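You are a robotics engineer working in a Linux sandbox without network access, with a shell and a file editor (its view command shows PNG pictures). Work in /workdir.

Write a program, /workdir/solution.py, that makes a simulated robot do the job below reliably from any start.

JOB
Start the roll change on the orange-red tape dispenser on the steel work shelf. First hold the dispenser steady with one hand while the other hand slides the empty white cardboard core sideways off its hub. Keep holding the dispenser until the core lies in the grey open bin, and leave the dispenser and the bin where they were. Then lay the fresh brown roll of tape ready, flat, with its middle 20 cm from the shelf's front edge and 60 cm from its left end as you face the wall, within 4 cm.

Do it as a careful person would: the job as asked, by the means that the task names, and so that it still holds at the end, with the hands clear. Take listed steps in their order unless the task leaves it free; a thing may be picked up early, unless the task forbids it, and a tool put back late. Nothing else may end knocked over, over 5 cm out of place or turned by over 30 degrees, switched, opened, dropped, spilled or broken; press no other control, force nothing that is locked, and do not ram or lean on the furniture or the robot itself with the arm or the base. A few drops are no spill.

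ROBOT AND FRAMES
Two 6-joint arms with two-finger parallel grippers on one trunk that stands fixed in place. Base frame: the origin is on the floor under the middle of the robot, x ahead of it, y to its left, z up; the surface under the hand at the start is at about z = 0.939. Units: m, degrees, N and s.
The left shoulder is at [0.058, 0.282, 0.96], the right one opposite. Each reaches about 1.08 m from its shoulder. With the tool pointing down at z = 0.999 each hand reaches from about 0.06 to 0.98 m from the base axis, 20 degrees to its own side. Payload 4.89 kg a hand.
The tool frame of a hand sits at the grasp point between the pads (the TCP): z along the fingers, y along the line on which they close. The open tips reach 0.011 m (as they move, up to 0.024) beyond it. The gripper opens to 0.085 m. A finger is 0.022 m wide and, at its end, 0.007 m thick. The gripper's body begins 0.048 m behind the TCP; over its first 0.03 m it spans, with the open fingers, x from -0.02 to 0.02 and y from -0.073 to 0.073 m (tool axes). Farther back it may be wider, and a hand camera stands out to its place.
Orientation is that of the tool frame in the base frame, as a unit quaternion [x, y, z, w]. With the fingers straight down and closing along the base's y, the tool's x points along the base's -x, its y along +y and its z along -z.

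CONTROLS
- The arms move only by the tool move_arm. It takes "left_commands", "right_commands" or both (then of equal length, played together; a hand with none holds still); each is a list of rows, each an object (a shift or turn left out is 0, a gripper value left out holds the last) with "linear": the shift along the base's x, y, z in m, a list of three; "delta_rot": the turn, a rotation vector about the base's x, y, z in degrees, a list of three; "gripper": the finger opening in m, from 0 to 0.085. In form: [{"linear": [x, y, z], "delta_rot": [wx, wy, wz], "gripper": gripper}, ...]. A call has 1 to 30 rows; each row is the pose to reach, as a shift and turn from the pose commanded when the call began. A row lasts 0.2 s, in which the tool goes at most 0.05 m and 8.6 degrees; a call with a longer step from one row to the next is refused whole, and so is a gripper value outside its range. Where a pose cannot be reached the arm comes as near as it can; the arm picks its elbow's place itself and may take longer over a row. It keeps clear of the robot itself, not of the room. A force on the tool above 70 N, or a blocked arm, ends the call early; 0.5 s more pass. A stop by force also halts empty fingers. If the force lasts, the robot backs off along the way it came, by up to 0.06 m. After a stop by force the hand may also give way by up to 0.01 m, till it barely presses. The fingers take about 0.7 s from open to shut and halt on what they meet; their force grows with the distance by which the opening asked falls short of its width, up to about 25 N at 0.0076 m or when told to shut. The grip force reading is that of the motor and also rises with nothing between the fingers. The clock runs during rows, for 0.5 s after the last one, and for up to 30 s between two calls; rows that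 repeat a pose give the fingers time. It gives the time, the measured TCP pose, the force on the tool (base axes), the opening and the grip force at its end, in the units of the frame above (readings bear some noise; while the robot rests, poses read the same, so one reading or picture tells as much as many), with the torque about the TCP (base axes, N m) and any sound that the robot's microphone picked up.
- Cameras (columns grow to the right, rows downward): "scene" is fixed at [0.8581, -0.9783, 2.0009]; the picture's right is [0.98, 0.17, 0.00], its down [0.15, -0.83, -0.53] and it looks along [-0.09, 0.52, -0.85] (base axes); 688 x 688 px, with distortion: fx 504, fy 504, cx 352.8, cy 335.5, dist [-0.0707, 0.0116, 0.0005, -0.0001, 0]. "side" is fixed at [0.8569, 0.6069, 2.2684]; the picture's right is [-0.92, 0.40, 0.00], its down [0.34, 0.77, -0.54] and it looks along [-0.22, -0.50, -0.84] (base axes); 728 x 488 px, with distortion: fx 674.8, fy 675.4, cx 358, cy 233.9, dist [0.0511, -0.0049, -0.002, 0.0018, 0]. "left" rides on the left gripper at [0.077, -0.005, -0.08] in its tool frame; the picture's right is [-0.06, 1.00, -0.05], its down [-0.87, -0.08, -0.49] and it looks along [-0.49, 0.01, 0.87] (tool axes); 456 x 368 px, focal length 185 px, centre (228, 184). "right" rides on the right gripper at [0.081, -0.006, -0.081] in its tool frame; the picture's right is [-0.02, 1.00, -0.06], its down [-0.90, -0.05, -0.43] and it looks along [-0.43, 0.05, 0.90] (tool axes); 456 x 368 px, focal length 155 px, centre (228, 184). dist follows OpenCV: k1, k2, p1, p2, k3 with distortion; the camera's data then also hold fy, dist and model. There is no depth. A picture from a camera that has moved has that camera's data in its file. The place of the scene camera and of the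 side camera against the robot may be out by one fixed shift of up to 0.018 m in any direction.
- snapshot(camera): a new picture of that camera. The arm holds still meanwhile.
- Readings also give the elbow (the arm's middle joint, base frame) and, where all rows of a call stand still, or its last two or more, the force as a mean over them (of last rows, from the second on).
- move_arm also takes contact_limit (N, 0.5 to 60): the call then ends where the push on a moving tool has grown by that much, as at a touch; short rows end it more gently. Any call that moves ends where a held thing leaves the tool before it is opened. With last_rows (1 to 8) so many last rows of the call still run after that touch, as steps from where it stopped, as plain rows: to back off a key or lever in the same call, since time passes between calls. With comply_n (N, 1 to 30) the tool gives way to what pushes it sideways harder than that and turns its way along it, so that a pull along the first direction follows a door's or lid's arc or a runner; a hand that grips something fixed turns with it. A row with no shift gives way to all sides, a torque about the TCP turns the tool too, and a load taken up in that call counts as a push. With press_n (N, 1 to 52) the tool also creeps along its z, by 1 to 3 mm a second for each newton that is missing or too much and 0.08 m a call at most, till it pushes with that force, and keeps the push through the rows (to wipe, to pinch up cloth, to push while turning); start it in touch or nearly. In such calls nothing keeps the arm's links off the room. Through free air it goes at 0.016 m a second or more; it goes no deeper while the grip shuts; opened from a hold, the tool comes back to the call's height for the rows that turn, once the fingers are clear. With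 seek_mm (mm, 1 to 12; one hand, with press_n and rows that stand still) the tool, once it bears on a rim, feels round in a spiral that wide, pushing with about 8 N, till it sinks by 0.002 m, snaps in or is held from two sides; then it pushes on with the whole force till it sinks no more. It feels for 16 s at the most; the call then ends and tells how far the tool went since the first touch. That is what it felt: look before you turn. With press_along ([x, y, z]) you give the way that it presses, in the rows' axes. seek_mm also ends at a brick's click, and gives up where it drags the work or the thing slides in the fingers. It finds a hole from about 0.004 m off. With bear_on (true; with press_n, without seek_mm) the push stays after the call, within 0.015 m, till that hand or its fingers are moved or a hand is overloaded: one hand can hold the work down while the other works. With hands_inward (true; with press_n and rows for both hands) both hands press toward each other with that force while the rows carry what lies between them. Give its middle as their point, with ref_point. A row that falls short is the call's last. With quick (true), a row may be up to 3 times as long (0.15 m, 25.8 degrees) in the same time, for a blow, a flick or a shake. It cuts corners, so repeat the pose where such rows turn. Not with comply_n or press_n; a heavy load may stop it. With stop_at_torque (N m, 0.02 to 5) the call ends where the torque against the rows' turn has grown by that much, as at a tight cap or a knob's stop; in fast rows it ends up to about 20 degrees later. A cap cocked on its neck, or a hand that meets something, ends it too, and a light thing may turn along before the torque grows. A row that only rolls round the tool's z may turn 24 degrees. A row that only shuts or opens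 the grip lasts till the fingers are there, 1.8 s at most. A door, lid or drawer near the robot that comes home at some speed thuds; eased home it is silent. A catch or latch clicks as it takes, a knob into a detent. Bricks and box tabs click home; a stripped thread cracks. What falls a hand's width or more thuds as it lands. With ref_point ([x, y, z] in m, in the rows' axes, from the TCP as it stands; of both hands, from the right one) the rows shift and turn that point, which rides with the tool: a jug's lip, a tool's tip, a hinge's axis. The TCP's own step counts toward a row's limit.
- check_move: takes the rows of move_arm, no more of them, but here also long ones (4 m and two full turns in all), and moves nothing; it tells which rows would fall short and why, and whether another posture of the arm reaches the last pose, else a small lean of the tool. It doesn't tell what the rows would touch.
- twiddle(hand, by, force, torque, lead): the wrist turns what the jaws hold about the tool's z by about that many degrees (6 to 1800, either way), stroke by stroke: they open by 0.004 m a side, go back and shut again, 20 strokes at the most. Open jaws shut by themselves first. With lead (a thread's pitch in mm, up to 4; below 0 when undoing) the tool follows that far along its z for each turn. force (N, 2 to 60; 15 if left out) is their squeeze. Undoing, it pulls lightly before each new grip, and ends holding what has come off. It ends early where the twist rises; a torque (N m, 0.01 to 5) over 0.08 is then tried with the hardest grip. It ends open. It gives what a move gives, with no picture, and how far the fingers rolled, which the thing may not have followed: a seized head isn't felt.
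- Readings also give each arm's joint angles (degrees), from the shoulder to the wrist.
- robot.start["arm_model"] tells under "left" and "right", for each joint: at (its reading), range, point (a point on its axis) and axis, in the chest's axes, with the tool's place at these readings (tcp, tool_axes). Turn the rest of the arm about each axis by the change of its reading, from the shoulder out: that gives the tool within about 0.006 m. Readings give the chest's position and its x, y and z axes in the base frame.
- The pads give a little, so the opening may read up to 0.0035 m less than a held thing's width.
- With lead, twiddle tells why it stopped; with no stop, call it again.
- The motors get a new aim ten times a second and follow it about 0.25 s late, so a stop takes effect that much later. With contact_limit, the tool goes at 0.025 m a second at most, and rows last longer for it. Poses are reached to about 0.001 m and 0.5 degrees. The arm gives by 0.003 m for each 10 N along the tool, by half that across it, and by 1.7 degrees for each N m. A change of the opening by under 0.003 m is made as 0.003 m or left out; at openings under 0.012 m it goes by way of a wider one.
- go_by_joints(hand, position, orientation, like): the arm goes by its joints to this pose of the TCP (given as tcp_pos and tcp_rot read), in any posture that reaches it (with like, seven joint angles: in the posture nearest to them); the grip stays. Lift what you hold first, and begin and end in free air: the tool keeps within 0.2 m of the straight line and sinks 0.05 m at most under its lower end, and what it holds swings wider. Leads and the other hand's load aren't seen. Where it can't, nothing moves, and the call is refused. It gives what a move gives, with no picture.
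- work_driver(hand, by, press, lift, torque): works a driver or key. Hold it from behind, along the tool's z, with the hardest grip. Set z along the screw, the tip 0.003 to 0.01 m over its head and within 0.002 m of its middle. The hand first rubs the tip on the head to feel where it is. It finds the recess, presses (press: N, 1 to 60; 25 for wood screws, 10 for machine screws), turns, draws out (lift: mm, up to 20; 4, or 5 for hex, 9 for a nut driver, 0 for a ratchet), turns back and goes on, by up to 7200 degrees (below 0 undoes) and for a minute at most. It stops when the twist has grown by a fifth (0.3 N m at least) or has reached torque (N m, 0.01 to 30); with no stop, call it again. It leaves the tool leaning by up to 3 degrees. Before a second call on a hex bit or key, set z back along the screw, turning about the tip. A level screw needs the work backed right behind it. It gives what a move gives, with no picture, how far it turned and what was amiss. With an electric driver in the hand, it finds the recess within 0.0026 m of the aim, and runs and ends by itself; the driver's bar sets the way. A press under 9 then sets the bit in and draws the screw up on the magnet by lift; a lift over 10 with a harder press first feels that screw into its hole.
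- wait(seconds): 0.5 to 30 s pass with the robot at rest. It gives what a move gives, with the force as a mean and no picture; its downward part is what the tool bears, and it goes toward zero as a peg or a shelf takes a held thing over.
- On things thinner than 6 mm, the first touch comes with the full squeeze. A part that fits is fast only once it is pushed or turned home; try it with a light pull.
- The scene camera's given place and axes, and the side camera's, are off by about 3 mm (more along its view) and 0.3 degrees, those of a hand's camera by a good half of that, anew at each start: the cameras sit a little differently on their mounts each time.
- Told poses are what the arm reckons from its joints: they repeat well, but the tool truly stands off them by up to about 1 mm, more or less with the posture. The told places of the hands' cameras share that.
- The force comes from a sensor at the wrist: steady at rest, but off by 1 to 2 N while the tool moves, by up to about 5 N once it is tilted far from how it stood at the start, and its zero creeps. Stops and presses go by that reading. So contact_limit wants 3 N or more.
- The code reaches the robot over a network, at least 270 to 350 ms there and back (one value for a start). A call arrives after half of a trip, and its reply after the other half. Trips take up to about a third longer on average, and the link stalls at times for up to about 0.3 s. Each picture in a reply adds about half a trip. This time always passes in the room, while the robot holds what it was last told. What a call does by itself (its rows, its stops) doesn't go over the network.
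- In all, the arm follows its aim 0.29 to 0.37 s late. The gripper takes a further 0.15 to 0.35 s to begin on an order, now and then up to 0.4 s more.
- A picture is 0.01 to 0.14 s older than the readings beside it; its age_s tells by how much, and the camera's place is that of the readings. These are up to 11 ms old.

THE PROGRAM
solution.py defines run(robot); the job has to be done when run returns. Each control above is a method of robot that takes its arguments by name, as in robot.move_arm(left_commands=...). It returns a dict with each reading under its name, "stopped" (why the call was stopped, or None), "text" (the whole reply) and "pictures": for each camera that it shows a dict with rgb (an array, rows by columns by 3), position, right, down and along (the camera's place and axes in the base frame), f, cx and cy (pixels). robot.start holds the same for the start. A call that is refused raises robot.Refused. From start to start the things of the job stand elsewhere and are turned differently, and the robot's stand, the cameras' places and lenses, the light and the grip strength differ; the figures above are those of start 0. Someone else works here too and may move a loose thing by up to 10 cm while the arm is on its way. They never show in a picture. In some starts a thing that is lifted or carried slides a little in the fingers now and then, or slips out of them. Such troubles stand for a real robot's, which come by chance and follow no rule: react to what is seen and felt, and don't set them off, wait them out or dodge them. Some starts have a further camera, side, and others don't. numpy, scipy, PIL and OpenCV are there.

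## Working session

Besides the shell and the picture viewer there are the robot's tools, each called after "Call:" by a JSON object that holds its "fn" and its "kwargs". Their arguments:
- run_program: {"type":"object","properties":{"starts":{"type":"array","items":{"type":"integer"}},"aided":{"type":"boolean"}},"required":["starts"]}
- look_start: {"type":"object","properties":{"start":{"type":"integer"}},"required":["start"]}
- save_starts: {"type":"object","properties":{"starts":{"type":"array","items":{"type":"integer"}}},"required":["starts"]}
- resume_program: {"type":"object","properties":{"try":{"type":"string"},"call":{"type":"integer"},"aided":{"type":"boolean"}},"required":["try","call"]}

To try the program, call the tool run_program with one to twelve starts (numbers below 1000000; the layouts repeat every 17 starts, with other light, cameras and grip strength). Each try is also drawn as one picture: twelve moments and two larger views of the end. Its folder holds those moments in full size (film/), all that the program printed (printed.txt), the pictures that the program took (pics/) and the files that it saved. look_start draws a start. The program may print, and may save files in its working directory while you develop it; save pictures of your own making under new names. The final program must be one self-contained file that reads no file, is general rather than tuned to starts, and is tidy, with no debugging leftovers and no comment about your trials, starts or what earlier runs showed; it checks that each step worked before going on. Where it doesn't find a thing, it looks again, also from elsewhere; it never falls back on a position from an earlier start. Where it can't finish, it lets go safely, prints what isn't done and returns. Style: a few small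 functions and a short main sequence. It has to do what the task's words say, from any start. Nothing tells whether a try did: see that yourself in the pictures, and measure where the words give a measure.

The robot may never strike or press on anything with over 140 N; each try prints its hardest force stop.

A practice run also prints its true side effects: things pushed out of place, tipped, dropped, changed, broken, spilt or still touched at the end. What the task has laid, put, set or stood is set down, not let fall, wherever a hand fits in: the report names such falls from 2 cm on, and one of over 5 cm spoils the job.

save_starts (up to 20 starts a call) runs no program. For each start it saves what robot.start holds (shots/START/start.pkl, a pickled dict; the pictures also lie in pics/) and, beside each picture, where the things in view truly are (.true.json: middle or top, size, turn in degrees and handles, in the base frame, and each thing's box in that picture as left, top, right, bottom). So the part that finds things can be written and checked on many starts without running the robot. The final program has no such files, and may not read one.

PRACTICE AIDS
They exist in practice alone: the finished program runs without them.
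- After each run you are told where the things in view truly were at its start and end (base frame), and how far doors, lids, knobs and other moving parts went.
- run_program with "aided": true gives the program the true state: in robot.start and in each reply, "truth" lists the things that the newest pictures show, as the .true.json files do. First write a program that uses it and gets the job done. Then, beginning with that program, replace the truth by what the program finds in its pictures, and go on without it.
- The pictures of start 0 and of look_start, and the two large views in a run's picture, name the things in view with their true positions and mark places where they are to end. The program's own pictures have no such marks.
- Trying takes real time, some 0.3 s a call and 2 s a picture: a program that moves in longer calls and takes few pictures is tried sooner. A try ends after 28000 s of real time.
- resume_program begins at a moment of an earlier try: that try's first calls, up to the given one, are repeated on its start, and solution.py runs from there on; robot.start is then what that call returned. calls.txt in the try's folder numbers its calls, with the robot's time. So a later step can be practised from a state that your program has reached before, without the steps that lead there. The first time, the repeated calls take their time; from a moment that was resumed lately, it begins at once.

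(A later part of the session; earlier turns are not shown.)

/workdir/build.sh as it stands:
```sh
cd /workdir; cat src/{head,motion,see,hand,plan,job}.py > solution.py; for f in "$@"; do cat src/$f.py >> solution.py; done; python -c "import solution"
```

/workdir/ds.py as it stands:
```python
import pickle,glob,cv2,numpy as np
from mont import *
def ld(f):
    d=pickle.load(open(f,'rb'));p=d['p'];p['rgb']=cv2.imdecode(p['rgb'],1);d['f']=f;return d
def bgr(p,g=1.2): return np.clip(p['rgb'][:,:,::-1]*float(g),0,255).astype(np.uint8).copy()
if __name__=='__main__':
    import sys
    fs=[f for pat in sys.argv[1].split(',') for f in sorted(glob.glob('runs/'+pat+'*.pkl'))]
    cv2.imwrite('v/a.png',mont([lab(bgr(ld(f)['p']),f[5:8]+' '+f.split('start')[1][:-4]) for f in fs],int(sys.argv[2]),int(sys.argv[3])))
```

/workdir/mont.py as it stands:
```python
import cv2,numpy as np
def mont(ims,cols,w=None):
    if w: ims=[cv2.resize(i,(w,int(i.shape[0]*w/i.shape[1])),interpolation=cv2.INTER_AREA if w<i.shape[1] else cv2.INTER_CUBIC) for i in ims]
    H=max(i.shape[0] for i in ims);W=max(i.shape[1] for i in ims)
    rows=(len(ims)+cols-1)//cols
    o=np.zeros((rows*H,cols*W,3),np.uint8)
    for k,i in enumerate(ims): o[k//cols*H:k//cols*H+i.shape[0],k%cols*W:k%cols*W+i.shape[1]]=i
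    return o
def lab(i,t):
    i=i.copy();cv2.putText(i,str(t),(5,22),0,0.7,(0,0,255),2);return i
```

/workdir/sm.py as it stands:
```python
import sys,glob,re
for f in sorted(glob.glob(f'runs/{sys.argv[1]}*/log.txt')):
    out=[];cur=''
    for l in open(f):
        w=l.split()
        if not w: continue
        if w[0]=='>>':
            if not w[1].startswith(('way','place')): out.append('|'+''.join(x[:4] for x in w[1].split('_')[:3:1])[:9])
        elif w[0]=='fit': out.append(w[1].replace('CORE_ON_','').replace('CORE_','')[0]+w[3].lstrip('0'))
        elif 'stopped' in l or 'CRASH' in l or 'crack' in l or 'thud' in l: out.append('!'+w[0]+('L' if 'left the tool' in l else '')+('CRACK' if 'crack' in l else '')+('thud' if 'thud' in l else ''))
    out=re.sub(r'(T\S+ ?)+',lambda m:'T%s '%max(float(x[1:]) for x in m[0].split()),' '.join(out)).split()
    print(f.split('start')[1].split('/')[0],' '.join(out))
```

Call:
{"fn": "run_program", "kwargs": {"starts": [695674,286281,828123,401135,770937,826018,728133,592219,34008,520464,279167,724738]}}

```text
start 695674: the program ran to its end; ended at 144 s after 59 calls; force stops 0; side effects: none; picture: runs/021_start695674/film.png
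truly, at the start (base frame, m): tape dispenser middle [0.577, 0.274, 0.963], turned -88.0 degrees; empty tape core middle [0.532, 0.268, 0.983], turned 2.0 degrees; core bin top [0.917, 0.027, 0.943], turned 38.0 degrees; roll of packing tape middle [0.604, -0.109, 0.963], turned -69.0 degrees; front work shelf top [0.569, -0.39, 0.939], turned -84.0 degrees; right hub arm middle [0.552, 0.289, 0.984], turned to -0.0 degrees (shut 0.0, open 42.0); right tape roller middle [0.66, 0.277, 0.955], turned to 0.0 degrees (shut 0.0, open 360.0)
truly, at the end (base frame, m): tape dispenser middle [0.577, 0.275, 0.963], turned -88.0 degrees; empty tape core middle [0.896, 0.008, 0.967], turned -144.0 degrees; core bin top [0.917, 0.026, 0.943], turned 38.0 degrees; roll of packing tape middle [0.599, 0.046, 0.963], turned -68.0 degrees; front work shelf top [0.569, -0.39, 0.939], turned -84.0 degrees; right hub arm middle [0.551, 0.29, 0.984], turned to -0.0 degrees (shut 0.0, open 42.0); right tape roller middle [0.66, 0.278, 0.955], turned to 0.0 degrees (shut 0.0, open 360.0); core bin middle [0.917, 0.026, 1.002], turned 38.0 degrees
truly, parts that move: right hub arm turns from 0 (shut) to 42 (open) degrees: -0 at the start, -0 to 4.5 on the way, -0 at the end; right tape roller turns from 0 (shut) to 360 (open) degrees: 0 at the start, 0 to 0 on the way, 0 at the end; tape end turns from 0 (shut) to 110 (open) degrees: -0 at the start, -0 to -0 on the way, -0 at the end; tape end turns from 0 (shut) to 110 (open) degrees: -0 at the start, -0 to -0 on the way, -0 at the end; tape end turns from 0 (shut) to 110 (open) degrees: 0 at the start, 0 to 0 on the way, 0 at the end; tape end turns from 0 (shut) to 110 (open) degrees: 0 at the start, 0 to 0 on the way, 0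 at the end; tape end turns from 0 (shut) to 110 (open) degrees: -0 at the start, -0 to -0 on the way, -0 at the end; tape end turns from 0 (shut) to 110 (open) degrees: 0 at the start, 0 to 0 on the way, 0 at the end
Done: the core lies in the bin and the fresh roll is ready.

start 286281: the program ran to its end; ended at 142 s after 59 calls; force stops 0; side effects: none; picture: runs/021_start286281/film.png
truly, at the start (base frame, m): tape dispenser middle [0.581, 0.29, 0.963], turned -65.0 degrees; empty tape core middle [0.542, 0.267, 0.983], turned 25.0 degrees; core bin top [0.95, -0.033, 0.943], turned -103.0 degrees; roll of packing tape middle [0.533, -0.089, 0.963], turned -113.0 degrees; front work shelf top [0.587, -0.359, 0.939], turned -83.0 degrees; right hub arm middle [0.552, 0.294, 0.984], turned to -0.0 degrees (shut 0.0, open 42.0); right tape roller middle [0.656, 0.325, 0.955], turned to 0.0 degrees (shut 0.0, open 360.0); brown tape end middle [0.583, -0.073, 0.963], turned to 0.0 degrees (shut 0.0, open 110.0); tape end middle [0.585, -0.094, 0.963], turned to -0.0 degrees (shut 0.0, open 110.0)
truly, at the end (base frame, m): tape dispenser middle [0.581, 0.29, 0.963], turned -65.0 degrees; empty tape core middle [0.952, -0.035, 0.984], turned -62.0 degrees; core bin top [0.95, -0.033, 0.943], turned -103.0 degrees; roll of packing tape middle [0.612, 0.074, 0.963], turned -113.0 degrees; front work shelf top [0.587, -0.359, 0.939], turned -83.0 degrees; right hub arm middle [0.552, 0.294, 0.984], turned to -0.0 degrees (shut 0.0, open 42.0); tape end middle [0.664, 0.069, 0.963], turned to -0.0 degrees (shut 0.0, open 110.0); brown tape end middle [0.661, 0.09, 0.963], turned to 0.0 degrees (shut 0.0, open 110.0); right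 tape roller middle [0.656, 0.324, 0.955], turned to -0.0 degrees (shut 0.0, open 360.0); tape end middle [0.692, -0.373, 0.963], turned to 0.0 degrees (shut 0.0, open 110.0); core bin middle [0.95, -0.033, 1.002], turned -103.0 degrees
truly, parts that move: right hub arm turns from 0 (shut) to 42 (open) degrees: -0 at the start, -0 to 3.6 on the way, -0 at the end; right tape roller turns from 0 (shut) to 360 (open) degrees: 0 at the start, 0 to 0 on the way, -0 at the end; brown tape end turns from 0 (shut) to 110 (open) degrees: 0 at the start, 0 to 0 on the way, 0 at the end; tape end turns from 0 (shut) to 110 (open) degrees: -0 at the start, -0 to -0 on the way, -0 at the end; tape end turns from 0 (shut) to 110 (open) degrees: -0 at the start, -0 to -0 on the way, -0 at the end; tape end turns from 0 (shut) to 110 (open) degrees: 0 at the start, 0 to 0 on the way, 0 at the end; tape end turns from 0 (shut) to 110 (open) degrees: -0 at the start, -0 to -0 on the way, -0 at the end; tape end turns from 0 (shut) to 110 (open) degrees: -0 at the start, -0 to -0 on the way, -0 at the end
Done: the core lies in the bin and the fresh roll is ready.

start 828123: the program ran to its end; ended at 143 s after 61 calls; force stops 0; side effects: none; picture: runs/021_start828123/film.png
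truly, at the start (base frame, m): tape dispenser middle [0.598, 0.252, 0.973], turned -84.0 degrees; empty tape core middle [0.553, 0.243, 0.993], turned 6.0 degrees; core bin top [0.985, -0.174, 0.953], turned 133.0 degrees; roll of packing tape middle [0.664, -0.087, 0.973], turned -60.0 degrees; front work shelf top [0.52, -0.415, 0.949], turned -91.0 degrees; right hub arm middle [0.571, 0.265, 0.994], turned to -0.0 degrees (shut 0.0, open 42.0); brown tape end middle [0.68, -0.038, 0.973], turned to 0.0 degrees (shut 0.0, open 110.0); tape end middle [0.712, -0.067, 0.973], turned to -0.0 degrees (shut 0.0, open 110.0); tape end middle [0.699, -0.049, 0.973], turned to -0.0 degrees (shut 0.0, open 110.0); right tape roller middle [0.68, 0.26, 0.965], turned to 0.0 degrees (shut 0.0, open 360.0); tape end middle [0.736, -0.443, 0.973], turned to 0.0 degrees (shut 0.0, open 110.0); roll of packing tape middle [0.779, -0.473, 0.973], turned 109.0 degrees
truly, at the end (base frame, m): tape dispenser middle [0.598, 0.251, 0.973], turned -84.0 degrees; empty tape core middle [0.994, -0.164, 0.994], turned 2.0 degrees; core bin top [0.985, -0.174, 0.953], turned 133.0 degrees; roll of packing tape middle [0.603, 0.007, 0.973], turned -59.0 degrees; front work shelf top [0.52, -0.415, 0.949], turned -91.0 degrees; right hub arm middle [0.571, 0.265, 0.994], turned to -0.0 degrees (shut 0.0, open 42.0); tape end middle [0.65, 0.029, 0.973], turned to 0.0 degrees (shut 0.0, open 110.0); tape end middle [0.637, 0.046, 0.973], turned to 0.0 degrees (shut 0.0, open 110.0); brown tape end middle [0.618, 0.056, 0.973], turned to 0.0 degrees (shut 0.0, open 110.0); right tape roller middle [0.68, 0.26, 0.965], turned to -0.0 degrees (shut 0.0, open 360.0)
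truly, parts that move: right hub arm turns from 0 (shut) to 42 (open) degrees: -0 at the start, -0 to 3.6 on the way, -0 at the end; brown tape end turns from 0 (shut) to 110 (open) degrees: 0 at the start, 0 to 0 on the way, 0 at the end; tape end turns from 0 (shut) to 110 (open) degrees: -0 at the start, -0 to -0 on the way, -0 at the end; tape end turns from 0 (shut) to 110 (open) degrees: -0 at the start, -0 to -0 on the way, -0 at the end; right tape roller turns from 0 (shut) to 360 (open) degrees: 0 at the start, 0 to 0 on the way, -0 at the end; tape end turns from 0 (shut) to 110 (open) degrees: 0 at the start, 0 to 0 on the way, 0 at the end; tape end turns from 0 (shut) to 110 (open) degrees: 0 at the start, 0 to 0 on the way, 0 at the end; tape end turns from 0 (shut) to 110 (open) degrees: 0 at the start, 0 to 0 on the way, 0 at the end
Done: the core lies in the bin and the fresh roll is ready.

start 401135: the program ran to its end; ended at 154 s after 61 calls; force stops 0; side effects: none; picture: runs/021_start401135/film.png
truly, at the start (base frame, m): tape dispenser middle [0.602, 0.344, 0.955], turned -84.0 degrees; empty tape core middle [0.557, 0.335, 0.976], turned 6.0 degrees; roll of packing tape middle [0.521, -0.232, 0.955], turned -97.0 degrees; front work shelf top [0.526, -0.308, 0.932], turned -91.0 degrees; right hub arm middle [0.576, 0.357, 0.976], turned to -0.0 degrees (shut 0.0, open 42.0); right tape roller middle [0.684, 0.353, 0.948], turned to 0.0 degrees (shut 0.0, open 360.0); tape end middle [0.526, -0.283, 0.955], turned to 0.0 degrees (shut 0.0, open 110.0); tape end middle [0.547, -0.277, 0.955], turned to -0.0 degrees (shut 0.0, open 110.0); tape end middle [0.563, -0.263, 0.955], turned to -0.0 degrees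 (shut 0.0, open 110.0)
truly, at the end (base frame, m): tape dispenser middle [0.602, 0.344, 0.955], turned -84.0 degrees; empty tape core middle [0.94, -0.124, 0.976], turned -145.0 degrees; roll of packing tape middle [0.609, 0.125, 0.955], turned -101.0 degrees; front work shelf top [0.526, -0.308, 0.932], turned -91.0 degrees; right hub arm middle [0.575, 0.357, 0.976], turned to -0.0 degrees (shut 0.0, open 42.0); tape end middle [0.648, 0.091, 0.955], turned to 0.0 degrees (shut 0.0, open 110.0); right tape roller middle [0.684, 0.353, 0.948], turned to 0.0 degrees (shut 0.0, open 360.0); core bin middle [0.925, -0.127, 0.994], turned 83.0 degrees
truly, parts that move: right hub arm turns from 0 (shut) to 42 (open) degrees: -0 at the start, -0 to 2.4 on the way, -0 at the end; right tape roller turns from 0 (shut) to 360 (open) degrees: 0 at the start, 0 to 0 on the way, 0 at the end; tape end turns from 0 (shut) to 110 (open) degrees: 0 at the start, 0 to 0 on the way, 0 at the end; tape end turns from 0 (shut) to 110 (open) degrees: -0 at the start, -0 to -0 on the way, -0 at the end; tape end turns from 0 (shut) to 110 (open) degrees: -0 at the start, -0 to -0 on the way, -0 at the end; tape end turns from 0 (shut) to 110 (open) degrees: 0 at the start, 0 to 0 on the way, 0 at the end; tape end turns from 0 (shut) to 110 (open) degrees: 0 at the start, 0 to 0 on the way, 0 at the end; left tape end turns from 0 (shut) to 110 (open) degrees: -0 at the start, -0 to -0 on the way, -0 at the end
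Done: the core lies in the bin and the fresh roll is ready.

start 770937: the program ran to its end; ended at 134 s after 59 calls; force stops 0; side effects: none; picture: runs/021_start770937/film.png
truly, at the start (base frame, m): tape dispenser middle [0.619, 0.224, 0.957], turned -77.0 degrees; empty tape core middle [0.575, 0.21, 0.977], turned 13.0 degrees; core bin top [0.796, -0.272, 0.937], turned -150.0 degrees; roll of packing tape middle [0.511, -0.171, 0.957], turned -85.0 degrees; front work shelf top [0.521, -0.442, 0.933], turned -92.0 degrees; right hub arm middle [0.591, 0.234, 0.978], turned to -0.0 degrees (shut 0.0, open 42.0); right tape roller middle [0.699, 0.243, 0.949], turned to 0.0 degrees (shut 0.0, open 360.0); tape end middle [0.526, -0.22, 0.957], turned to 0.0 degrees (shut 0.0, open 110.0); tape end middle [0.545, -0.21, 0.957], turned to -0.0 degrees (shut 0.0, open 110.0); tape end middle [0.558, -0.193, 0.957], turned to -0.0 degrees (shut 0.0, open 110.0); tape end middle [0.563, -0.172, 0.957], turned to -0.0 degrees (shut 0.0, open 110.0); tape end middle [0.558, -0.15, 0.957], turned to -0.0 degrees (shut 0.0, open 110.0); brown tape end middle [0.546, -0.133, 0.957], turned to 0.0 degrees (shut 0.0, open 110.0); tape end middle [0.635, -0.472, 0.957], turned to 0.0 degrees (shut 0.0, open 110.0); core bin middle [0.796, -0.272, 0.995], turned -150.0 degrees; roll of packing tape middle [0.677, -0.502, 0.957], turned 108.0 degrees
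truly, at the end (base frame, m): tape dispenser middle [0.619, 0.224, 0.957], turned -77.0 degrees; empty tape core middle [0.802, -0.277, 0.978], turned 75.0 degrees; core bin top [0.796, -0.272, 0.937], turned -150.0 degrees; roll of packing tape middle [0.608, -0.015, 0.957], turned -85.0 degrees; front work shelf top [0.521, -0.442, 0.933], turned -92.0 degrees; right hub arm middle [0.591, 0.234, 0.978], turned to -0.0 degrees (shut 0.0, open 42.0); tape end middle [0.624, -0.064, 0.957], turned to 0.0 degrees (shut 0.0, open 110.0); tape end middle [0.643, -0.054, 0.957], turned to 0.0 degrees (shut 0.0, open 110.0); tape end middle [0.656, -0.036, 0.957], turned to 0.0 degrees (shut 0.0, open 110.0); tape end middle [0.66, -0.015, 0.957], turned to 0.0 degrees (shut 0.0, open 110.0); tape end middle [0.656, 0.006, 0.957], turned to 0.0 degrees (shut 0.0, open 110.0); brown tape end middle [0.644, 0.023, 0.957], turned to 0.0 degrees (shut 0.0, open 110.0); right tape roller middle [0.699, 0.243, 0.949], turned to -0.0 degrees (shut 0.0, open 360.0); core bin middle [0.796, -0.272, 0.995], turned -150.0 degrees; tape end middle [0.635, -0.472, 0.957], turned to 0.0 degrees (shut 0.0, open 110.0)
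truly, parts that move: right hub arm turns from 0 (shut) to 42 (open) degrees: -0 at the start, -0 to 3.6 on the way, -0 at the end; right tape roller turns from 0 (shut) to 360 (open) degrees: 0 at the start, 0 to 0 on the way, -0 at the end; tape end turns from 0 (shut) to 110 (open) degrees: 0 at the start, 0 to 0 on the way, 0 at the end; tape end turns from 0 (shut) to 110 (open) degrees: -0 at the start, -0 to -0 on the way, -0 at the end; tape end turns from 0 (shut) to 110 (open) degrees: -0 at the start, -0 to -0 on the way, -0 at the end; tape end turns from 0 (shut) to 110 (open) degrees: -0 at the start, -0 to -0 on the way, -0 at the end; tape end turns from 0 (shut) to 110 (open) degrees: -0 at the start, -0 to -0 on the way, -0 at the end; brown tape end turns from 0 (shut) to 110 (open) degrees: 0 at the start, 0 to 0 on the way, 0 at the end
Done: the core lies in the bin and the fresh roll is ready.

start 826018: the program ran to its end; ended at 140 s after 59 calls; force stops 0; side effects: none; picture: runs/021_start826018/film.png
truly, at the start (base frame, m): tape dispenser middle [0.602, 0.267, 0.959], turned -84.0 degrees; empty tape core middle [0.557, 0.258, 0.98], turned 6.0 degrees; core bin top [0.963, -0.294, 0.939], turned -44.0 degrees; roll of packing tape middle [0.569, -0.371, 0.959], turned -85.0 degrees; front work shelf top [0.522, -0.404, 0.936], turned -91.0 degrees; right hub arm middle [0.575, 0.281, 0.98], turned to -0.0 degrees (shut 0.0, open 42.0); right tape roller middle [0.684, 0.275, 0.952], turned to 0.0 degrees (shut 0.0, open 360.0); tape end middle [0.658, -0.582, 0.959], turned to 0.0 degrees (shut 0.0, open 110.0)
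truly, at the end (base frame, m): tape dispenser middle [0.601, 0.267, 0.959], turned -84.0 degrees; empty tape core middle [0.982, -0.307, 0.98], turned -3.0 degrees; core bin top [0.963, -0.294, 0.94], turned -44.0 degrees; roll of packing tape middle [0.608, 0.022, 0.959], turned -85.0 degrees; front work shelf top [0.522, -0.404, 0.936], turned -91.0 degrees; right hub arm middle [0.575, 0.281, 0.98], turned to -0.0 degrees (shut 0.0, open 42.0); right tape roller middle [0.684, 0.276, 0.952], turned to 0.0 degrees (shut 0.0, open 360.0)
truly, parts that move: right hub arm turns from 0 (shut) to 42 (open) degrees: -0 at the start, -0 to 4 on the way, -0 at the end; right tape roller turns from 0 (shut) to 360 (open) degrees: 0 at the start, 0 to 0 on the way, 0 at the end; tape end turns from 0 (shut) to 110 (open) degrees: 0 at the start, 0 to 0 on the way, 0 at the end; left tape end turns from 0 (shut) to 110 (open) degrees: -0 at the start, -0 to -0 on the way, -0 at the end; tape end turns from 0 (shut) to 110 (open) degrees: -0 at the start, -0 to -0 on the way, -0 at the end; tape end turns from 0 (shut) to 110 (open) degrees: 0 at the start, 0 to 0 on the way, 0 at the end; tape end turns from 0 (shut) to 110 (open) degrees: 0 at the start, 0 to 0 on the way, 0 at the end
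Done: the core lies in the bin and the fresh roll is ready.

start 728133: the program ran to its end; ended at 140 s after 59 calls; force stops 0; side effects: none; picture: runs/021_start728133/film.png
truly, at the start (base frame, m): tape dispenser middle [0.576, 0.241, 0.973], turned -90.0 degrees; empty tape core middle [0.531, 0.237, 0.993], turned -1.0 degrees; core bin top [0.988, -0.227, 0.953], turned 148.0 degrees; roll of packing tape middle [0.638, -0.206, 0.973], turned -56.0 degrees; front work shelf top [0.592, -0.431, 0.949], turned -84.0 degrees; right hub arm middle [0.551, 0.258, 0.994], turned to -0.0 degrees (shut 0.0, open 42.0); tape end middle [0.671, -0.165, 0.973], turned to -0.0 degrees (shut 0.0, open 110.0); right tape roller middle [0.659, 0.241, 0.965], turned to 0.0 degrees (shut 0.0, open 360.0)
truly, at the end (base frame, m): tape dispenser middle [0.576, 0.242, 0.973], turned -90.0 degrees; empty tape core middle [0.992, -0.224, 0.994], turned 15.0 degrees; core bin top [0.988, -0.227, 0.953], turned 148.0 degrees; roll of packing tape middle [0.619, 0.005, 0.973], turned -56.0 degrees; front work shelf top [0.592, -0.431, 0.949], turned -84.0 degrees; right hub arm middle [0.551, 0.258, 0.994], turned to -0.0 degrees (shut 0.0, open 42.0); tape end middle [0.65, 0.047, 0.973], turned to 0.0 degrees (shut 0.0, open 110.0); right tape roller middle [0.659, 0.242, 0.965], turned to -0.0 degrees (shut 0.0, open 360.0); roll of packing tape middle [0.781, -0.415, 0.973], turned 116.0 degrees
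truly, parts that move: right hub arm turns from 0 (shut) to 42 (open) degrees: -0 at the start, -0 to 3.6 on the way, -0 at the end; tape end turns from 0 (shut) to 110 (open) degrees: -0 at the start, -0 to -0 on the way, 0 at the end; right tape roller turns from 0 (shut) to 360 (open) degrees: 0 at the start, 0 to 0 on the way, -0 at the end; tape end turns from 0 (shut) to 110 (open) degrees: -0 at the start, -0 to -0 on the way, -0 at the end; tape end turns from 0 (shut) to 110 (open) degrees: -0 at the start, -0 to -0 on the way, -0 at the end; brown tape end turns from 0 (shut) to 110 (open) degrees: 0 at the start, 0 to 0 on the way, 0 at the end; tape end turns from 0 (shut) to 110 (open) degrees: -0 at the start, -0 to -0 on the way, -0 at the end; tape end turns from 0 (shut) to 110 (open) degrees: 0 at the start, 0 to 0 on the way, 0 at the end
Done: the core lies in the bin and the fresh roll is ready.

start 592219: the program ran to its end; ended at 135 s after 59 calls; force stops 0; side effects: none; picture: runs/021_start592219/film.png
truly, at the start (base frame, m): tape dispenser middle [0.595, 0.254, 0.969], turned -72.0 degrees; empty tape core middle [0.553, 0.236, 0.989], turned 17.0 degrees; roll of packing tape middle [0.46, -0.136, 0.969], turned -95.0 degrees; front work shelf top [0.539, -0.418, 0.945], turned -89.0 degrees; brown tape end middle [0.501, -0.105, 0.969], turned to -0.0 degrees (shut 0.0, open 110.0); tape end middle [0.51, -0.124, 0.969], turned to -0.0 degrees (shut 0.0, open 110.0); tape end middle [0.511, -0.146, 0.969], turned to 0.0 degrees (shut 0.0, open 110.0); right hub arm middle [0.567, 0.262, 0.99], turned to -0.0 degrees (shut 0.0, open 42.0); right tape roller middle [0.674, 0.279, 0.961], turned to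 0.0 degrees (shut 0.0, open 360.0)
truly, at the end (base frame, m): tape dispenser middle [0.595, 0.254, 0.969], turned -72.0 degrees; empty tape core middle [0.922, -0.169, 0.99], turned -13.0 degrees; roll of packing tape middle [0.612, 0.01, 0.969], turned -95.0 degrees; front work shelf top [0.539, -0.418, 0.945], turned -89.0 degrees; right hub arm middle [0.566, 0.262, 0.99], turned to -0.0 degrees (shut 0.0, open 42.0); tape end middle [0.663, 0.0, 0.969], turned to -0.0 degrees (shut 0.0, open 110.0); tape end middle [0.663, 0.022, 0.969], turned to 0.0 degrees (shut 0.0, open 110.0); brown tape end middle [0.654, 0.041, 0.969], turned to 0.0 degrees (shut 0.0, open 110.0); right tape roller middle [0.674, 0.28, 0.961], turned to -0.0 degrees (shut 0.0, open 360.0); core bin middle [0.931, -0.154, 1.007], turned -64.0 degrees
truly, parts that move: brown tape end turns from 0 (shut) to 110 (open) degrees: -0 at the start, -0 to -0 on the way, 0 at the end; tape end turns from 0 (shut) to 110 (open) degrees: -0 at the start, -0 to -0 on the way, -0 at the end; tape end turns from 0 (shut) to 110 (open) degrees: 0 at the start, 0 to 0 on the way, 0 at the end; right hub arm turns from 0 (shut) to 42 (open) degrees: -0 at the start, -0 to 3.6 on the way, -0 at the end; right tape roller turns from 0 (shut) to 360 (open) degrees: 0 at the start, 0 to 0 on the way, -0 at the end; tape end turns from 0 (shut) to 110 (open) degrees: -0 at the start, -0 to -0 on the way, -0 at the end; tape end turns from 0 (shut) to 110 (open) degrees: 0 at the start, 0 to 0 on the way, 0 at the end; tape end turns from 0 (shut) to 110 (open) degrees: 0 at the start, 0 to 0 on the way, 0 at the end
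Done: the core lies in the bin and the fresh roll is ready.

start 34008: the program ran to its end; ended at 227 s after 85 calls; force stops 0; side effects: none; picture: runs/021_start34008/film.png
truly, at the start (base frame, m): tape dispenser middle [0.586, 0.288, 0.972], turned -103.0 degrees; empty tape core middle [0.541, 0.294, 0.992], turned -13.0 degrees; core bin top [0.927, -0.16, 0.952], turned 136.0 degrees; roll of packing tape middle [0.537, -0.252, 0.972], turned -55.0 degrees; front work shelf top [0.55, -0.383, 0.948], turned -88.0 degrees; right hub arm middle [0.565, 0.309, 0.993], turned to -0.0 degrees (shut 0.0, open 42.0); right tape roller middle [0.667, 0.269, 0.964], turned to 0.0 degrees (shut 0.0, open 360.0)
truly, at the end (base frame, m): tape dispenser middle [0.586, 0.287, 0.972], turned -103.0 degrees; empty tape core middle [0.493, -0.266, 1.037], turned -2.0 degrees; core bin top [0.927, -0.16, 0.952], turned 136.0 degrees; roll of packing tape middle [0.538, -0.252, 0.972], turned -55.0 degrees; front work shelf top [0.55, -0.383, 0.948], turned -88.0 degrees; right hub arm middle [0.565, 0.309, 0.993], turned to -0.0 degrees (shut 0.0, open 42.0); roll of packing tape middle [0.689, -0.432, 0.972], turned 112.0 degrees; right tape roller middle [0.666, 0.269, 0.964], turned to -0.0 degrees (shut 0.0, open 360.0); roll of packing tape middle [0.715, -0.571, 0.972], turned -138.0 degrees
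truly, parts that move: right hub arm turns from 0 (shut) to 42 (open) degrees: -0 at the start, -0 to 4.1 on the way, -0 at the end; right tape roller turns from 0 (shut) to 360 (open) degrees: 0 at the start, 0 to 0 on the way, -0 at the end; tape end turns from 0 (shut) to 110 (open) degrees: -0 at the start, -0 to -0 on the way, -0 at the end; tape end turns from 0 (shut) to 110 (open) degrees: 0 at the start, 0 to 0 on the way, 0 at the end; brown tape end turns from 0 (shut) to 110 (open) degrees: 0 at the start, 0 to 0 on the way, 0 at the end; tape end turns from 0 (shut) to 110 (open) degrees: -0 at the start, -0 to -0 on the way, -0 at the end; tape end turns from 0 (shut) to 110 (open) degrees: -0 at the start, -0 to -0 on the way, 0 at the end; tape end turns from 0 (shut) to 110 (open) degrees: -0 at the start, -0 to -0 on the way, -0 at the end
Not done: the fresh roll is not laid ready, because the brown roll was not found lying flat.

start 520464: the program ran to its end; ended at 138 s after 59 calls; force stops 0; side effects: none; picture: runs/021_start520464/film.png
truly, at the start (base frame, m): tape dispenser middle [0.589, 0.227, 0.968], turned -79.0 degrees; empty tape core middle [0.545, 0.214, 0.988], turned 11.0 degrees; core bin top [0.994, -0.26, 0.948], turned -23.0 degrees; roll of packing tape middle [0.564, -0.144, 0.968], turned -83.0 degrees; front work shelf top [0.535, -0.427, 0.944], turned -88.0 degrees; right hub arm middle [0.562, 0.238, 0.989], turned to -0.0 degrees (shut 0.0, open 42.0); right tape roller middle [0.67, 0.242, 0.96], turned to 0.0 degrees (shut 0.0, open 360.0); brown tape end middle [0.598, -0.105, 0.968], turned to 0.0 degrees (shut 0.0, open 110.0); roll of packing tape middle [0.726, -0.446, 0.968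], turned 112.0 degrees
truly, at the end (base frame, m): tape dispenser middle [0.589, 0.227, 0.968], turned -79.0 degrees; empty tape core middle [1.031, -0.231, 0.988], turned 14.0 degrees; core bin top [0.994, -0.26, 0.948], turned -23.0 degrees; roll of packing tape middle [0.593, 0.003, 0.968], turned -83.0 degrees; front work shelf top [0.535, -0.427, 0.944], turned -88.0 degrees; right hub arm middle [0.562, 0.238, 0.989], turned to -0.0 degrees (shut 0.0, open 42.0); brown tape end middle [0.627, 0.042, 0.968], turned to 0.0 degrees (shut 0.0, open 110.0); right tape roller middle [0.67, 0.242, 0.96], turned to 0.0 degrees (shut 0.0, open 360.0)
truly, parts that move: right hub arm turns from 0 (shut) to 42 (open) degrees: -0 at the start, -0 to 3.8 on the way, -0 at the end; right tape roller turns from 0 (shut) to 360 (open) degrees: 0 at the start, 0 to 0 on the way, 0 at the end; brown tape end turns from 0 (shut) to 110 (open) degrees: 0 at the start, 0 to 0 on the way, 0 at the end; tape end turns from 0 (shut) to 110 (open) degrees: -0 at the start, -0 to -0 on the way, -0 at the end; tape end turns from 0 (shut) to 110 (open) degrees: 0 at the start, 0 to 0 on the way, 0 at the end; tape end turns from 0 (shut) to 110 (open) degrees: 0 at the start, 0 to 0 on the way, 0 at the end; tape end turns from 0 (shut) to 110 (open) degrees: -0 at the start, -0 to -0 on the way, -0 at the end; blue hub arm turns from 0 (shut) to 42 (open) degrees: 1.6 at the start, 1.6 to 1.6 on the way, 1.6 at the end
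Done: the core lies in the bin and the fresh roll is ready.

start 279167: the program ran to its end; ended at 136 s after 59 calls; force stops 0; side effects: none; picture: runs/021_start279167/film.png
truly, at the start (base frame, m): tape dispenser middle [0.559, 0.234, 0.956], turned -75.0 degrees; empty tape core middle [0.516, 0.217, 0.976], turned 15.0 degrees; core bin top [0.723, -0.351, 0.936], turned -53.0 degrees; roll of packing tape middle [0.517, -0.254, 0.956], turned -70.0 degrees; front work shelf top [0.502, -0.434, 0.932], turned -90.0 degrees; right hub arm middle [0.531, 0.243, 0.977], turned to -0.0 degrees (shut 0.0, open 42.0); right tape roller middle [0.639, 0.255, 0.948], turned to 0.0 degrees (shut 0.0, open 360.0); core bin middle [0.723, -0.351, 0.994], turned -53.0 degrees; roll of packing tape middle [0.692, -0.601, 0.956], turned 110.0 degrees
truly, at the end (base frame, m): tape dispenser middle [0.559, 0.234, 0.956], turned -75.0 degrees; empty tape core middle [0.753, -0.33, 0.977], turned -5.0 degrees; core bin top [0.723, -0.351, 0.936], turned -53.0 degrees; roll of packing tape middle [0.578, -0.005, 0.956], turned -70.0 degrees; front work shelf top [0.502, -0.434, 0.932], turned -90.0 degrees; right hub arm middle [0.53, 0.243, 0.977], turned to -0.0 degrees (shut 0.0, open 42.0); right tape roller middle [0.638, 0.256, 0.948], turned to 0.0 degrees (shut 0.0, open 360.0); core bin middle [0.723, -0.351, 0.995], turned -53.0 degrees
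truly, parts that move: right hub arm turns from 0 (shut) to 42 (open) degrees: -0 at the start, -0 to 3.4 on the way, -0 at the end; right tape roller turns from 0 (shut) to 360 (open) degrees: 0 at the start, 0 to 0 on the way, 0 at the end; tape end turns from 0 (shut) to 110 (open) degrees: 0 at the start, 0 to 0 on the way, 0 at the end; tape end turns from 0 (shut) to 110 (open) degrees: -0 at the start, -0 to -0 on the way, -0 at the end; tape end turns from 0 (shut) to 110 (open) degrees: -0 at the start, -0 to -0 on the way, -0 at the end; tape end turns from 0 (shut) to 110 (open) degrees: -0 at the start, -0 to -0 on the way, -0 at the end; tape end turns from 0 (shut) to 110 (open) degrees: 0 at the start, 0 to 0 on the way, 0 at the end; tape end turns from 0 (shut) to 110 (open) degrees: -0 at the start, -0 to -0 on the way, -0 at the end
Done: the core lies in the bin and the fresh roll is ready.

start 724738: the program ran to its end; ended at 217 s after 91 calls; force stops 3, the hardest at 87 N; side effects: dispenser right was pushed out of place; brown roll doesn't lie flat; picture: runs/021_start724738/film.png
truly, at the start (base frame, m): tape dispenser middle [0.607, 0.193, 0.961], turned -90.0 degrees; empty tape core middle [0.562, 0.189, 0.981], turned 0.0 degrees; core bin top [0.821, -0.246, 0.941], turned -173.0 degrees; roll of packing tape middle [0.588, -0.234, 0.961], turned -79.0 degrees; front work shelf top [0.51, -0.46, 0.937], turned -92.0 degrees; right hub arm middle [0.582, 0.209, 0.982], turned to -0.0 degrees (shut 0.0, open 42.0); core bin middle [0.821, -0.246, 0.999], turned -173.0 degrees; right tape roller middle [0.69, 0.193, 0.953], turned to 0.0 degrees (shut 0.0, open 360.0); tape end middle [0.645, -0.579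, 0.961], turned to 0.0 degrees (shut 0.0, open 110.0); roll of packing tape middle [0.696, -0.568, 0.961], turned 108.0 degrees
truly, at the end (base frame, m): tape dispenser middle [0.534, 0.251, 0.961], turned -74.0 degrees; empty tape core middle [0.811, -0.228, 0.982], turned -38.0 degrees; core bin top [0.821, -0.246, 0.941], turned -173.0 degrees; roll of packing tape middle [0.627, 0.202, 0.976], turned -70.0 degrees; front work shelf top [0.51, -0.46, 0.937], turned -92.0 degrees; right hub arm middle [0.506, 0.259, 0.982], turned to -0.0 degrees (shut 0.0, open 42.0); right tape roller middle [0.614, 0.274, 0.953], turned to -27.2 degrees (shut 0.0, open 360.0)
truly, parts that move: right hub arm turns from 0 (shut) to 42 (open) degrees: -0 at the start, -0 to 3.2 on the way, -0 at the end; right tape roller turns from 0 (shut) to 360 (open) degrees: 0 at the start, -27.2 to 0 on the way, -27.2 at the end; tape end turns from 0 (shut) to 110 (open) degrees: 0 at the start, 0 to 0 on the way, 0 at the end; brown tape end turns from 0 (shut) to 110 (open) degrees: 0 at the start, 0 to 0 on the way, -0 at the end; tape end turns from 0 (shut) to 110 (open) degrees: -0 at the start, -0 to -0 on the way, -0 at the end; tape end turns from 0 (shut) to 110 (open) degrees: -0 at the start, -0 to -0 on the way, -0 at the end; tape end turns from 0 (shut) to 110 (open) degrees: -0 at the start, -0 to -0 on the way, -0 at the end; tape end turns from 0 (shut) to 110 (open) degrees: 0 at the start, 0 to 0 on the way, 0 at the end
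Not done: the fresh roll is not laid ready, because the brown roll was not found lying flat.
```

```bash
cd /workdir && cp solution.py old/solution_021.py; ls runs/021_start34008/pics | grep png | tr '\n' ' '; sed -n '28,46p' runs/021_start34008/calls.txt | cut -c1-200; ls runs/021_start724738/pics | grep png | tr '\n' ' '; sed -n '44,80p' runs/021_start724738/calls.txt | cut -c1-200
```

```text
000_left.png 000_right.png 000_scene.png 000_side.png 002_left.png 005_left.png 007_left.png 010_left.png 013_right.png 015_right.png 018_right.png 020_right.png 023_left.png 026_left.png 031_right.png 034_right.png 042_right.png 051_right.png 054_right.png 057_right.png 059_right.png 062_right.png 064_right.png 066_right.png 069_right.png 072_right.png 075_right.png 077_right.png 080_right.png 087_right.png 093_right.png 095_right.png 097_right.png 099_right.png 102_right.png 28 58.4 s wait
29 59.9 s move_arm
30 63.8 s move_arm
31 71.4 s move_arm
32 71.8 s snapshot
33 73.4 s wait
34 81.0 s move_arm
35 82.3 s wait
36 85.2 s move_arm
37 87.8 s move_arm
38 89.7 s move_arm
39 90.0 s snapshot
40 93.4 s move_arm
41 93.7 s snapshot
42 99.1 s move_arm
43 99.4 s snapshot
44 102.2 s move_arm
45 102.6 s snapshot
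46 125.6 s move_arm
000_left.png 000_right.png 000_scene.png 000_side.png 002_left.png 005_left.png 008_left.png 010_left.png 013_right.png 015_right.png 018_right.png 020_right.png 024_left.png 026_left.png 031_left.png 033_left.png 037_left.png 039_left.png 042_left.png 045_left.png 052_right.png 055_right.png 058_right.png 061_right.png 069_right.png 078_right.png 080_right.png 087_right.png 089_right.png 101_right.png 103_right.png 105_right.png 108_right.png 110_right.png 44 100.1 s snapshot
45 105.3 s move_arm
46 105.7 s snapshot
47 108.8 s move_arm
48 110.1 s wait
49 111.4 s move_arm
50 115.1 s move_arm
51 121.5 s move_arm
52 121.8 s snapshot
53 123.4 s wait
54 131.5 s move_arm
55 132.8 s wait
56 135.6 s move_arm
57 138.3 s move_arm
58 141.9 s move_arm
59 142.2 s snapshot
60 145.6 s move_arm
61 145.9 s snapshot
62 150.2 s move_arm
63 152.1 s move_arm
64 155.2 s move_arm
65 158.8 s move_arm
66 159.1 s snapshot
67 164.1 s move_arm
68 164.4 s snapshot
69 168.3 s move_arm
70 169.6 s wait
71 176.7 s move_arm
72 178.0 s wait
73 182.3 s move_arm
74 185.8 s move_arm
75 187.5 s move_arm
76 192.0 s move_arm
77 192.4 s snapshot
78 194.9 s move_arm
79 195.2 s snapshot
80 197.1 s move_arm
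```

```bash
cd /workdir && cat > pm.py <<'E'
import sys,cv2,numpy as np
from mont import *
ims=[]
for a in sys.argv[3:]:
    r,ns=a.split(':')
    for n in ns.split(','):
        n=f"{int(n[:-1]):03d}_{'left' if n[-1]=='l' else 'right'}"
        ims.append(lab(np.clip(cv2.imread(f'runs/{r}/pics/{n}.png')*1.2,0,255).astype(np.uint8),r[9:]+' '+n))
cv2.imwrite('v/a.png',mont(ims,int(sys.argv[1]),int(sys.argv[2])))
E
python pm.py 5 365 021_start34008:34r,42r,51r,54r,66r 021_start724738:20r,26l,87r,89r,101r
```

```text
(no output)
```

View /workdir/v/a.png

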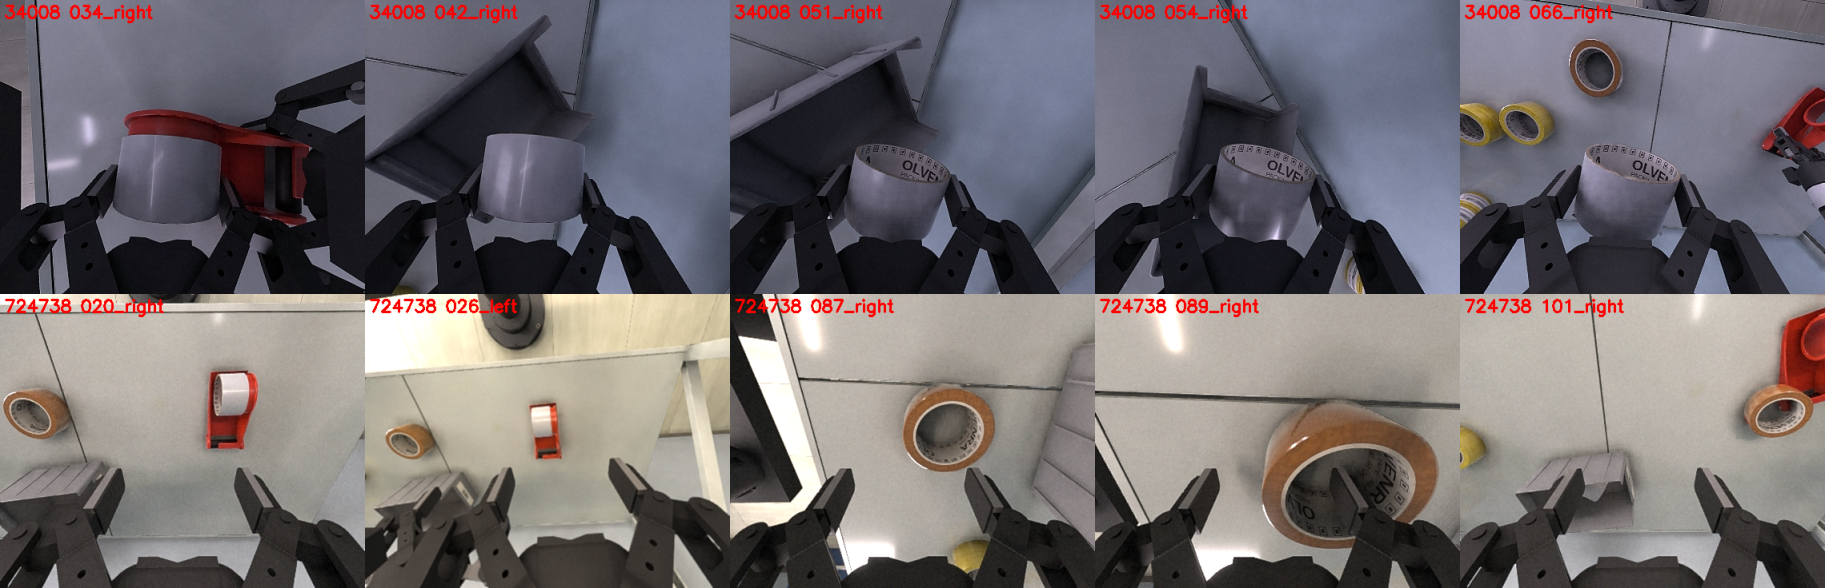

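```bash
cd /workdir && bash build.sh dev
```

```text
(no output)
```

Call:
{"fn": "run_program", "kwargs": {"starts": [34008,724738], "aided": true}}

```text
start 34008: the program ran to its end; ended at 140 s after 59 calls; force stops 0; side effects: none; picture: runs/022_start34008/film.png
truly, at the start (base frame, m): tape dispenser middle [0.586, 0.288, 0.972], turned -103.0 degrees; empty tape core middle [0.541, 0.294, 0.992], turned -13.0 degrees; core bin top [0.927, -0.16, 0.952], turned 136.0 degrees; roll of packing tape middle [0.537, -0.252, 0.972], turned -55.0 degrees; front work shelf top [0.55, -0.383, 0.948], turned -88.0 degrees; right hub arm middle [0.565, 0.309, 0.993], turned to -0.0 degrees (shut 0.0, open 42.0); right tape roller middle [0.667, 0.269, 0.964], turned to 0.0 degrees (shut 0.0, open 360.0)
truly, at the end (base frame, m): tape dispenser middle [0.586, 0.288, 0.972], turned -103.0 degrees; empty tape core middle [0.95, -0.152, 0.993], turned 10.0 degrees; core bin top [0.927, -0.16, 0.952], turned 136.0 degrees; roll of packing tape middle [0.609, 0.049, 0.972], turned -55.0 degrees; front work shelf top [0.55, -0.383, 0.948], turned -88.0 degrees; right hub arm middle [0.565, 0.309, 0.993], turned to -0.0 degrees (shut 0.0, open 42.0); right tape roller middle [0.667, 0.269, 0.964], turned to -0.0 degrees (shut 0.0, open 360.0); core bin middle [0.927, -0.16, 1.011], turned 136.0 degrees
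truly, parts that move: right hub arm turns from 0 (shut) to 42 (open) degrees: -0 at the start, -0 to 4.2 on the way, -0 at the end; right tape roller turns from 0 (shut) to 360 (open) degrees: 0 at the start, 0 to 0 on the way, -0 at the end; tape end turns from 0 (shut) to 110 (open) degrees: -0 at the start, -0 to -0 on the way, -0 at the end; tape end turns from 0 (shut) to 110 (open) degrees: 0 at the start, 0 to 0 on the way, 0 at the end; tape end turns from 0 (shut) to 110 (open) degrees: 0 at the start, 0 to 0 on the way, 0 at the end; brown tape end turns from 0 (shut) to 110 (open) degrees: 0 at the start, 0 to 0 on the way, 0 at the end; tape end turns from 0 (shut) to 110 (open) degrees: 0 at the start, 0 to 0 on the way, 0 at the end; tape end turns from 0 (shut) to 110 (open) degrees: 0 at the start, 0 to 0 on the way, 0 at the end
Done: the core lies in the bin and the fresh roll is ready.

start 724738: the program ran to its end; ended at 215 s after 91 calls; force stops 3, the hardest at 79 N; side effects: brown roll doesn't lie flat; picture: runs/022_start724738/film.png
truly, at the start (base frame, m): tape dispenser middle [0.607, 0.193, 0.961], turned -90.0 degrees; empty tape core middle [0.562, 0.189, 0.981], turned 0.0 degrees; core bin top [0.821, -0.246, 0.941], turned -173.0 degrees; roll of packing tape middle [0.588, -0.234, 0.961], turned -79.0 degrees; front work shelf top [0.51, -0.46, 0.937], turned -92.0 degrees; right hub arm middle [0.582, 0.209, 0.982], turned to -0.0 degrees (shut 0.0, open 42.0); core bin middle [0.821, -0.246, 0.999], turned -173.0 degrees; right tape roller middle [0.69, 0.193, 0.953], turned to 0.0 degrees (shut 0.0, open 360.0); tape end middle [0.645, -0.579, 0.961], turned to 0.0 degrees (shut 0.0, open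 110.0); roll of packing tape middle [0.696, -0.568, 0.961], turned 108.0 degrees
truly, at the end (base frame, m): tape dispenser middle [0.584, 0.216, 0.961], turned -86.0 degrees; empty tape core middle [0.834, -0.254, 0.982], turned 49.0 degrees; core bin top [0.821, -0.246, 0.941], turned -173.0 degrees; roll of packing tape middle [0.603, 0.202, 1.006], turned -98.0 degrees; front work shelf top [0.51, -0.46, 0.937], turned -92.0 degrees; right hub arm middle [0.558, 0.23, 0.982], turned to -0.0 degrees (shut 0.0, open 42.0); right tape roller middle [0.667, 0.222, 0.953], turned to 0.1 degrees (shut 0.0, open 360.0)
truly, parts that move: right hub arm turns from 0 (shut) to 42 (open) degrees: -0 at the start, -0 to 3.3 on the way, -0 at the end; right tape roller turns from 0 (shut) to 360 (open) degrees: 0 at the start, 0 to 0.1 on the way, 0.1 at the end; tape end turns from 0 (shut) to 110 (open) degrees: 0 at the start, 0 to 0 on the way, -0 at the end; brown tape end turns from 0 (shut) to 110 (open) degrees: 0 at the start, 0 to 0 on the way, 0 at the end; tape end turns from 0 (shut) to 110 (open) degrees: -0 at the start, -0 to -0 on the way, -0 at the end; tape end turns from 0 (shut) to 110 (open) degrees: -0 at the start, -0 to -0 on the way, -0 at the end; tape end turns from 0 (shut) to 110 (open) degrees: -0 at the start, -0 to -0 on the way, -0 at the end; tape end turns from 0 (shut) to 110 (open) degrees: 0 at the start, 0 to 0 on the way, 0 at the end
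Not done: the fresh roll is not laid ready, because the brown roll was not found lying flat.
```

```bash
cd /workdir && python sm.py 022; sed -n '/>> take_core/,/<< lay_in_bin/p' runs/022_start34008/log.txt | grep -v snap | cut -c1-170 | head -24; sed -n '1,/>> take_core/p' runs/022_start724738/log.txt | grep "fit\|<<" | cut -c1-130; python ds.py '022_start724738/s0[0-3]' 4 456
```

```text
34008 |finddisp D.59 D.18 |findshel F.47 L.53 |findbin B.4 |findroll R.52 R.21 |holddisp D.55 D.37 |takecore E.54 E.53 |layinbin B.29 !34 |coreisin E.6 E.6 F.18 |layroll R.54 R.31 !53 |findroll R.15 R.63
724738 |finddisp D.44 D.18 |findshel F.6 L.31 |findbin B.41 |findroll R.2 R.51 |holddisp !17 |finddisp D.45 D.17 !22 |finddisp D.45 D.18 !27 |finddisp D.44 D.18 D.65 D.5 |takecore |corebyhub T0.47 |takecore T0.69 |layinbin B.38 !54 |coreisin E.6 E.6 F.16 !64 |layroll R.62 R.44 !73 |findroll R.15 R.14 R.13 R.13 !91
>> take_core
23 r 47.8 23 [0.5231, 0.2197, 1.0369] e [-0.3, 0.2, -0.0] F [1.6, 0.1, 1.4] w 0.0851 0.1  
   fit CORE_ON_EDGE 1 0.54 [0.5402, 0.2944, 0.9499, -13.0191] d [-0.1, 0.7, 0.0, 0.0]
25 r 53.4 3 [0.5377, 0.284, 0.9901] e [-0.0, 0.4, 0.2] F [1.4, -0.4, 1.4] w 0.0851 0.2  
   fit CORE_ON_EDGE 1 0.53 [0.5407, 0.2932, 0.9499, -13.0191] d [0.5, -1.2, 0.0, 0.0]
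27 r 57.0 8 [0.538, 0.2838, 0.9905] e [0.3, -0.2, 0.4] F [2.5, -0.5, 2.1] w 0.0803 7.0  
28 wait [0.0788, 22.7, 0.0803, 6.7] 
29 r 59.9 3 [0.5389, 0.2834, 1.0003] e [0.2, -0.0, -0.6] F [3.7, -0.8, -1.0] w 0.0799 6.2  
30 r 63.8 15 [0.5224, 0.2151, 1.0004] e [-0.6, -0.1, -0.5] F [1.6, 0.4, 0.7] w 0.0803 6.4  
>> lay_in_bin
>> way_into_bin
<< way_into_bin [[0.9178, -0.1965, 1.1503, 6.7595, -20.2036, -84.9904], [0.9414, -0.1436, 1.0003, 13.8076, -8.8868, -84.9904]]
31 r 71.4 20 [0.9181, -0.197, 1.1508] e [0.3, -0.5, 0.5] F [0.6, 0.4, 1.6] w 0.0803 6.7  
   fit BIN 1 0.29 [0.9252, -0.1609, 0.9464, 136.5211] d [-2.0, 1.3, 0.0, 0.0]
33 wait [0.0788, 22.5, 0.0803, 6.7] 
34 r 81.2 5 [0.9418, -0.1429, 1.0003] e [-1.0, -2.4, 9.0] F [0.2, -0.1, 0.5] w 0.0799 7.2 stopped in row 5 (right hand): the force on the tool changed by as much as  
35 wait [0.0788, 22.5, 0.0799, 6.4] 
36 r 85.5 8 [0.9418, -0.1437, 1.0003] e [0.0, 0.2, 0.0] F [1.2, 0.2, 1.5] w 0.0851 0.1  
37 r 88.2 9 [0.9176, -0.1965, 1.1499] e [-0.2, -0.0, -0.4] F [0.3, -0.1, 0.9] w 0.0851 0.1  
<< lay_in_bin 1.0
   fit DISPENSER 2 0.44 [0.607, 0.1941, 0.9369, -0.2899] d [-10.6, -7.6, -3.1, -0.3]
   fit DISPENSER 2 0.18 [0.6229, -0.2067, 0.9657, 8.8343] d [54.1, 3.1, 25.7, 8.8]
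   fit FRONT_EDGE 2 0.6 [0.4065, 0.15, 0.9369, -2.031] d [6.5, 0.0, 0.0, -2.0]
   fit LEFT_END 2 0.31 [0.4235, 0.8142, 0.9369, -2.031] d [0.0, 184.5, 0.0, 0.0]
<< find_shelf [0.43, 0.8139, 0.9369, -2.031]
   fit BIN 2 0.41 [0.8221, -0.2486, 0.9369, -173.0307] d [20.7, -248.9, 0.0, -171.0]
   fit ROLL 2 0.2 [0.5663, 0.1967, 0.9369, 0.0] d [-47.9, -1.8, 0.0, 0.0]
   fit ROLL 2 0.51 [0.5899, -0.236, 0.9369, 0.0] d [12.2, -11.0, 0.0, 0.0]
   fit DISPENSER 2 0.45 [0.6068, 0.1937, 0.937, -0.1583] d [-10.7, -8.0, -3.0, -0.2]
   fit DISPENSER 2 0.17 [0.6204, -0.1999, 0.9681, 12.2156] d [51.0, 10.3, 28.1, 12.2]
   fit DISPENSER 2 0.45 [0.607, 0.1939, 0.9371, -0.0662] d [-10.8, -7.9, -2.9, -0.1]
   fit DISPENSER 2 0.18 [0.6205, -0.1981, 0.9706, 12.1147] d [50.8, 11.6, 30.6, 12.1]
   fit DISPENSER 2 0.44 [0.6072, 0.194, 0.9368, -0.0137] d [-10.7, -8.3, -3.2, -0.0]
   fit DISPENSER 2 0.18 [0.6941, -0.4916, 0.7687, -2.5329] d [125.1, -284.0, -171.3, -2.5]
   fit DISPENSER 1 0.65 [0.6076, 0.1938, 0.9368, -0.0137] d [0.5, -0.2, 0.0, 0.0]
   fit DISPENSER 1 0.5 [0.6079, 0.1943, 0.9368, -0.0137] d [0.3, 0.4, 0.0, 0.0]
```

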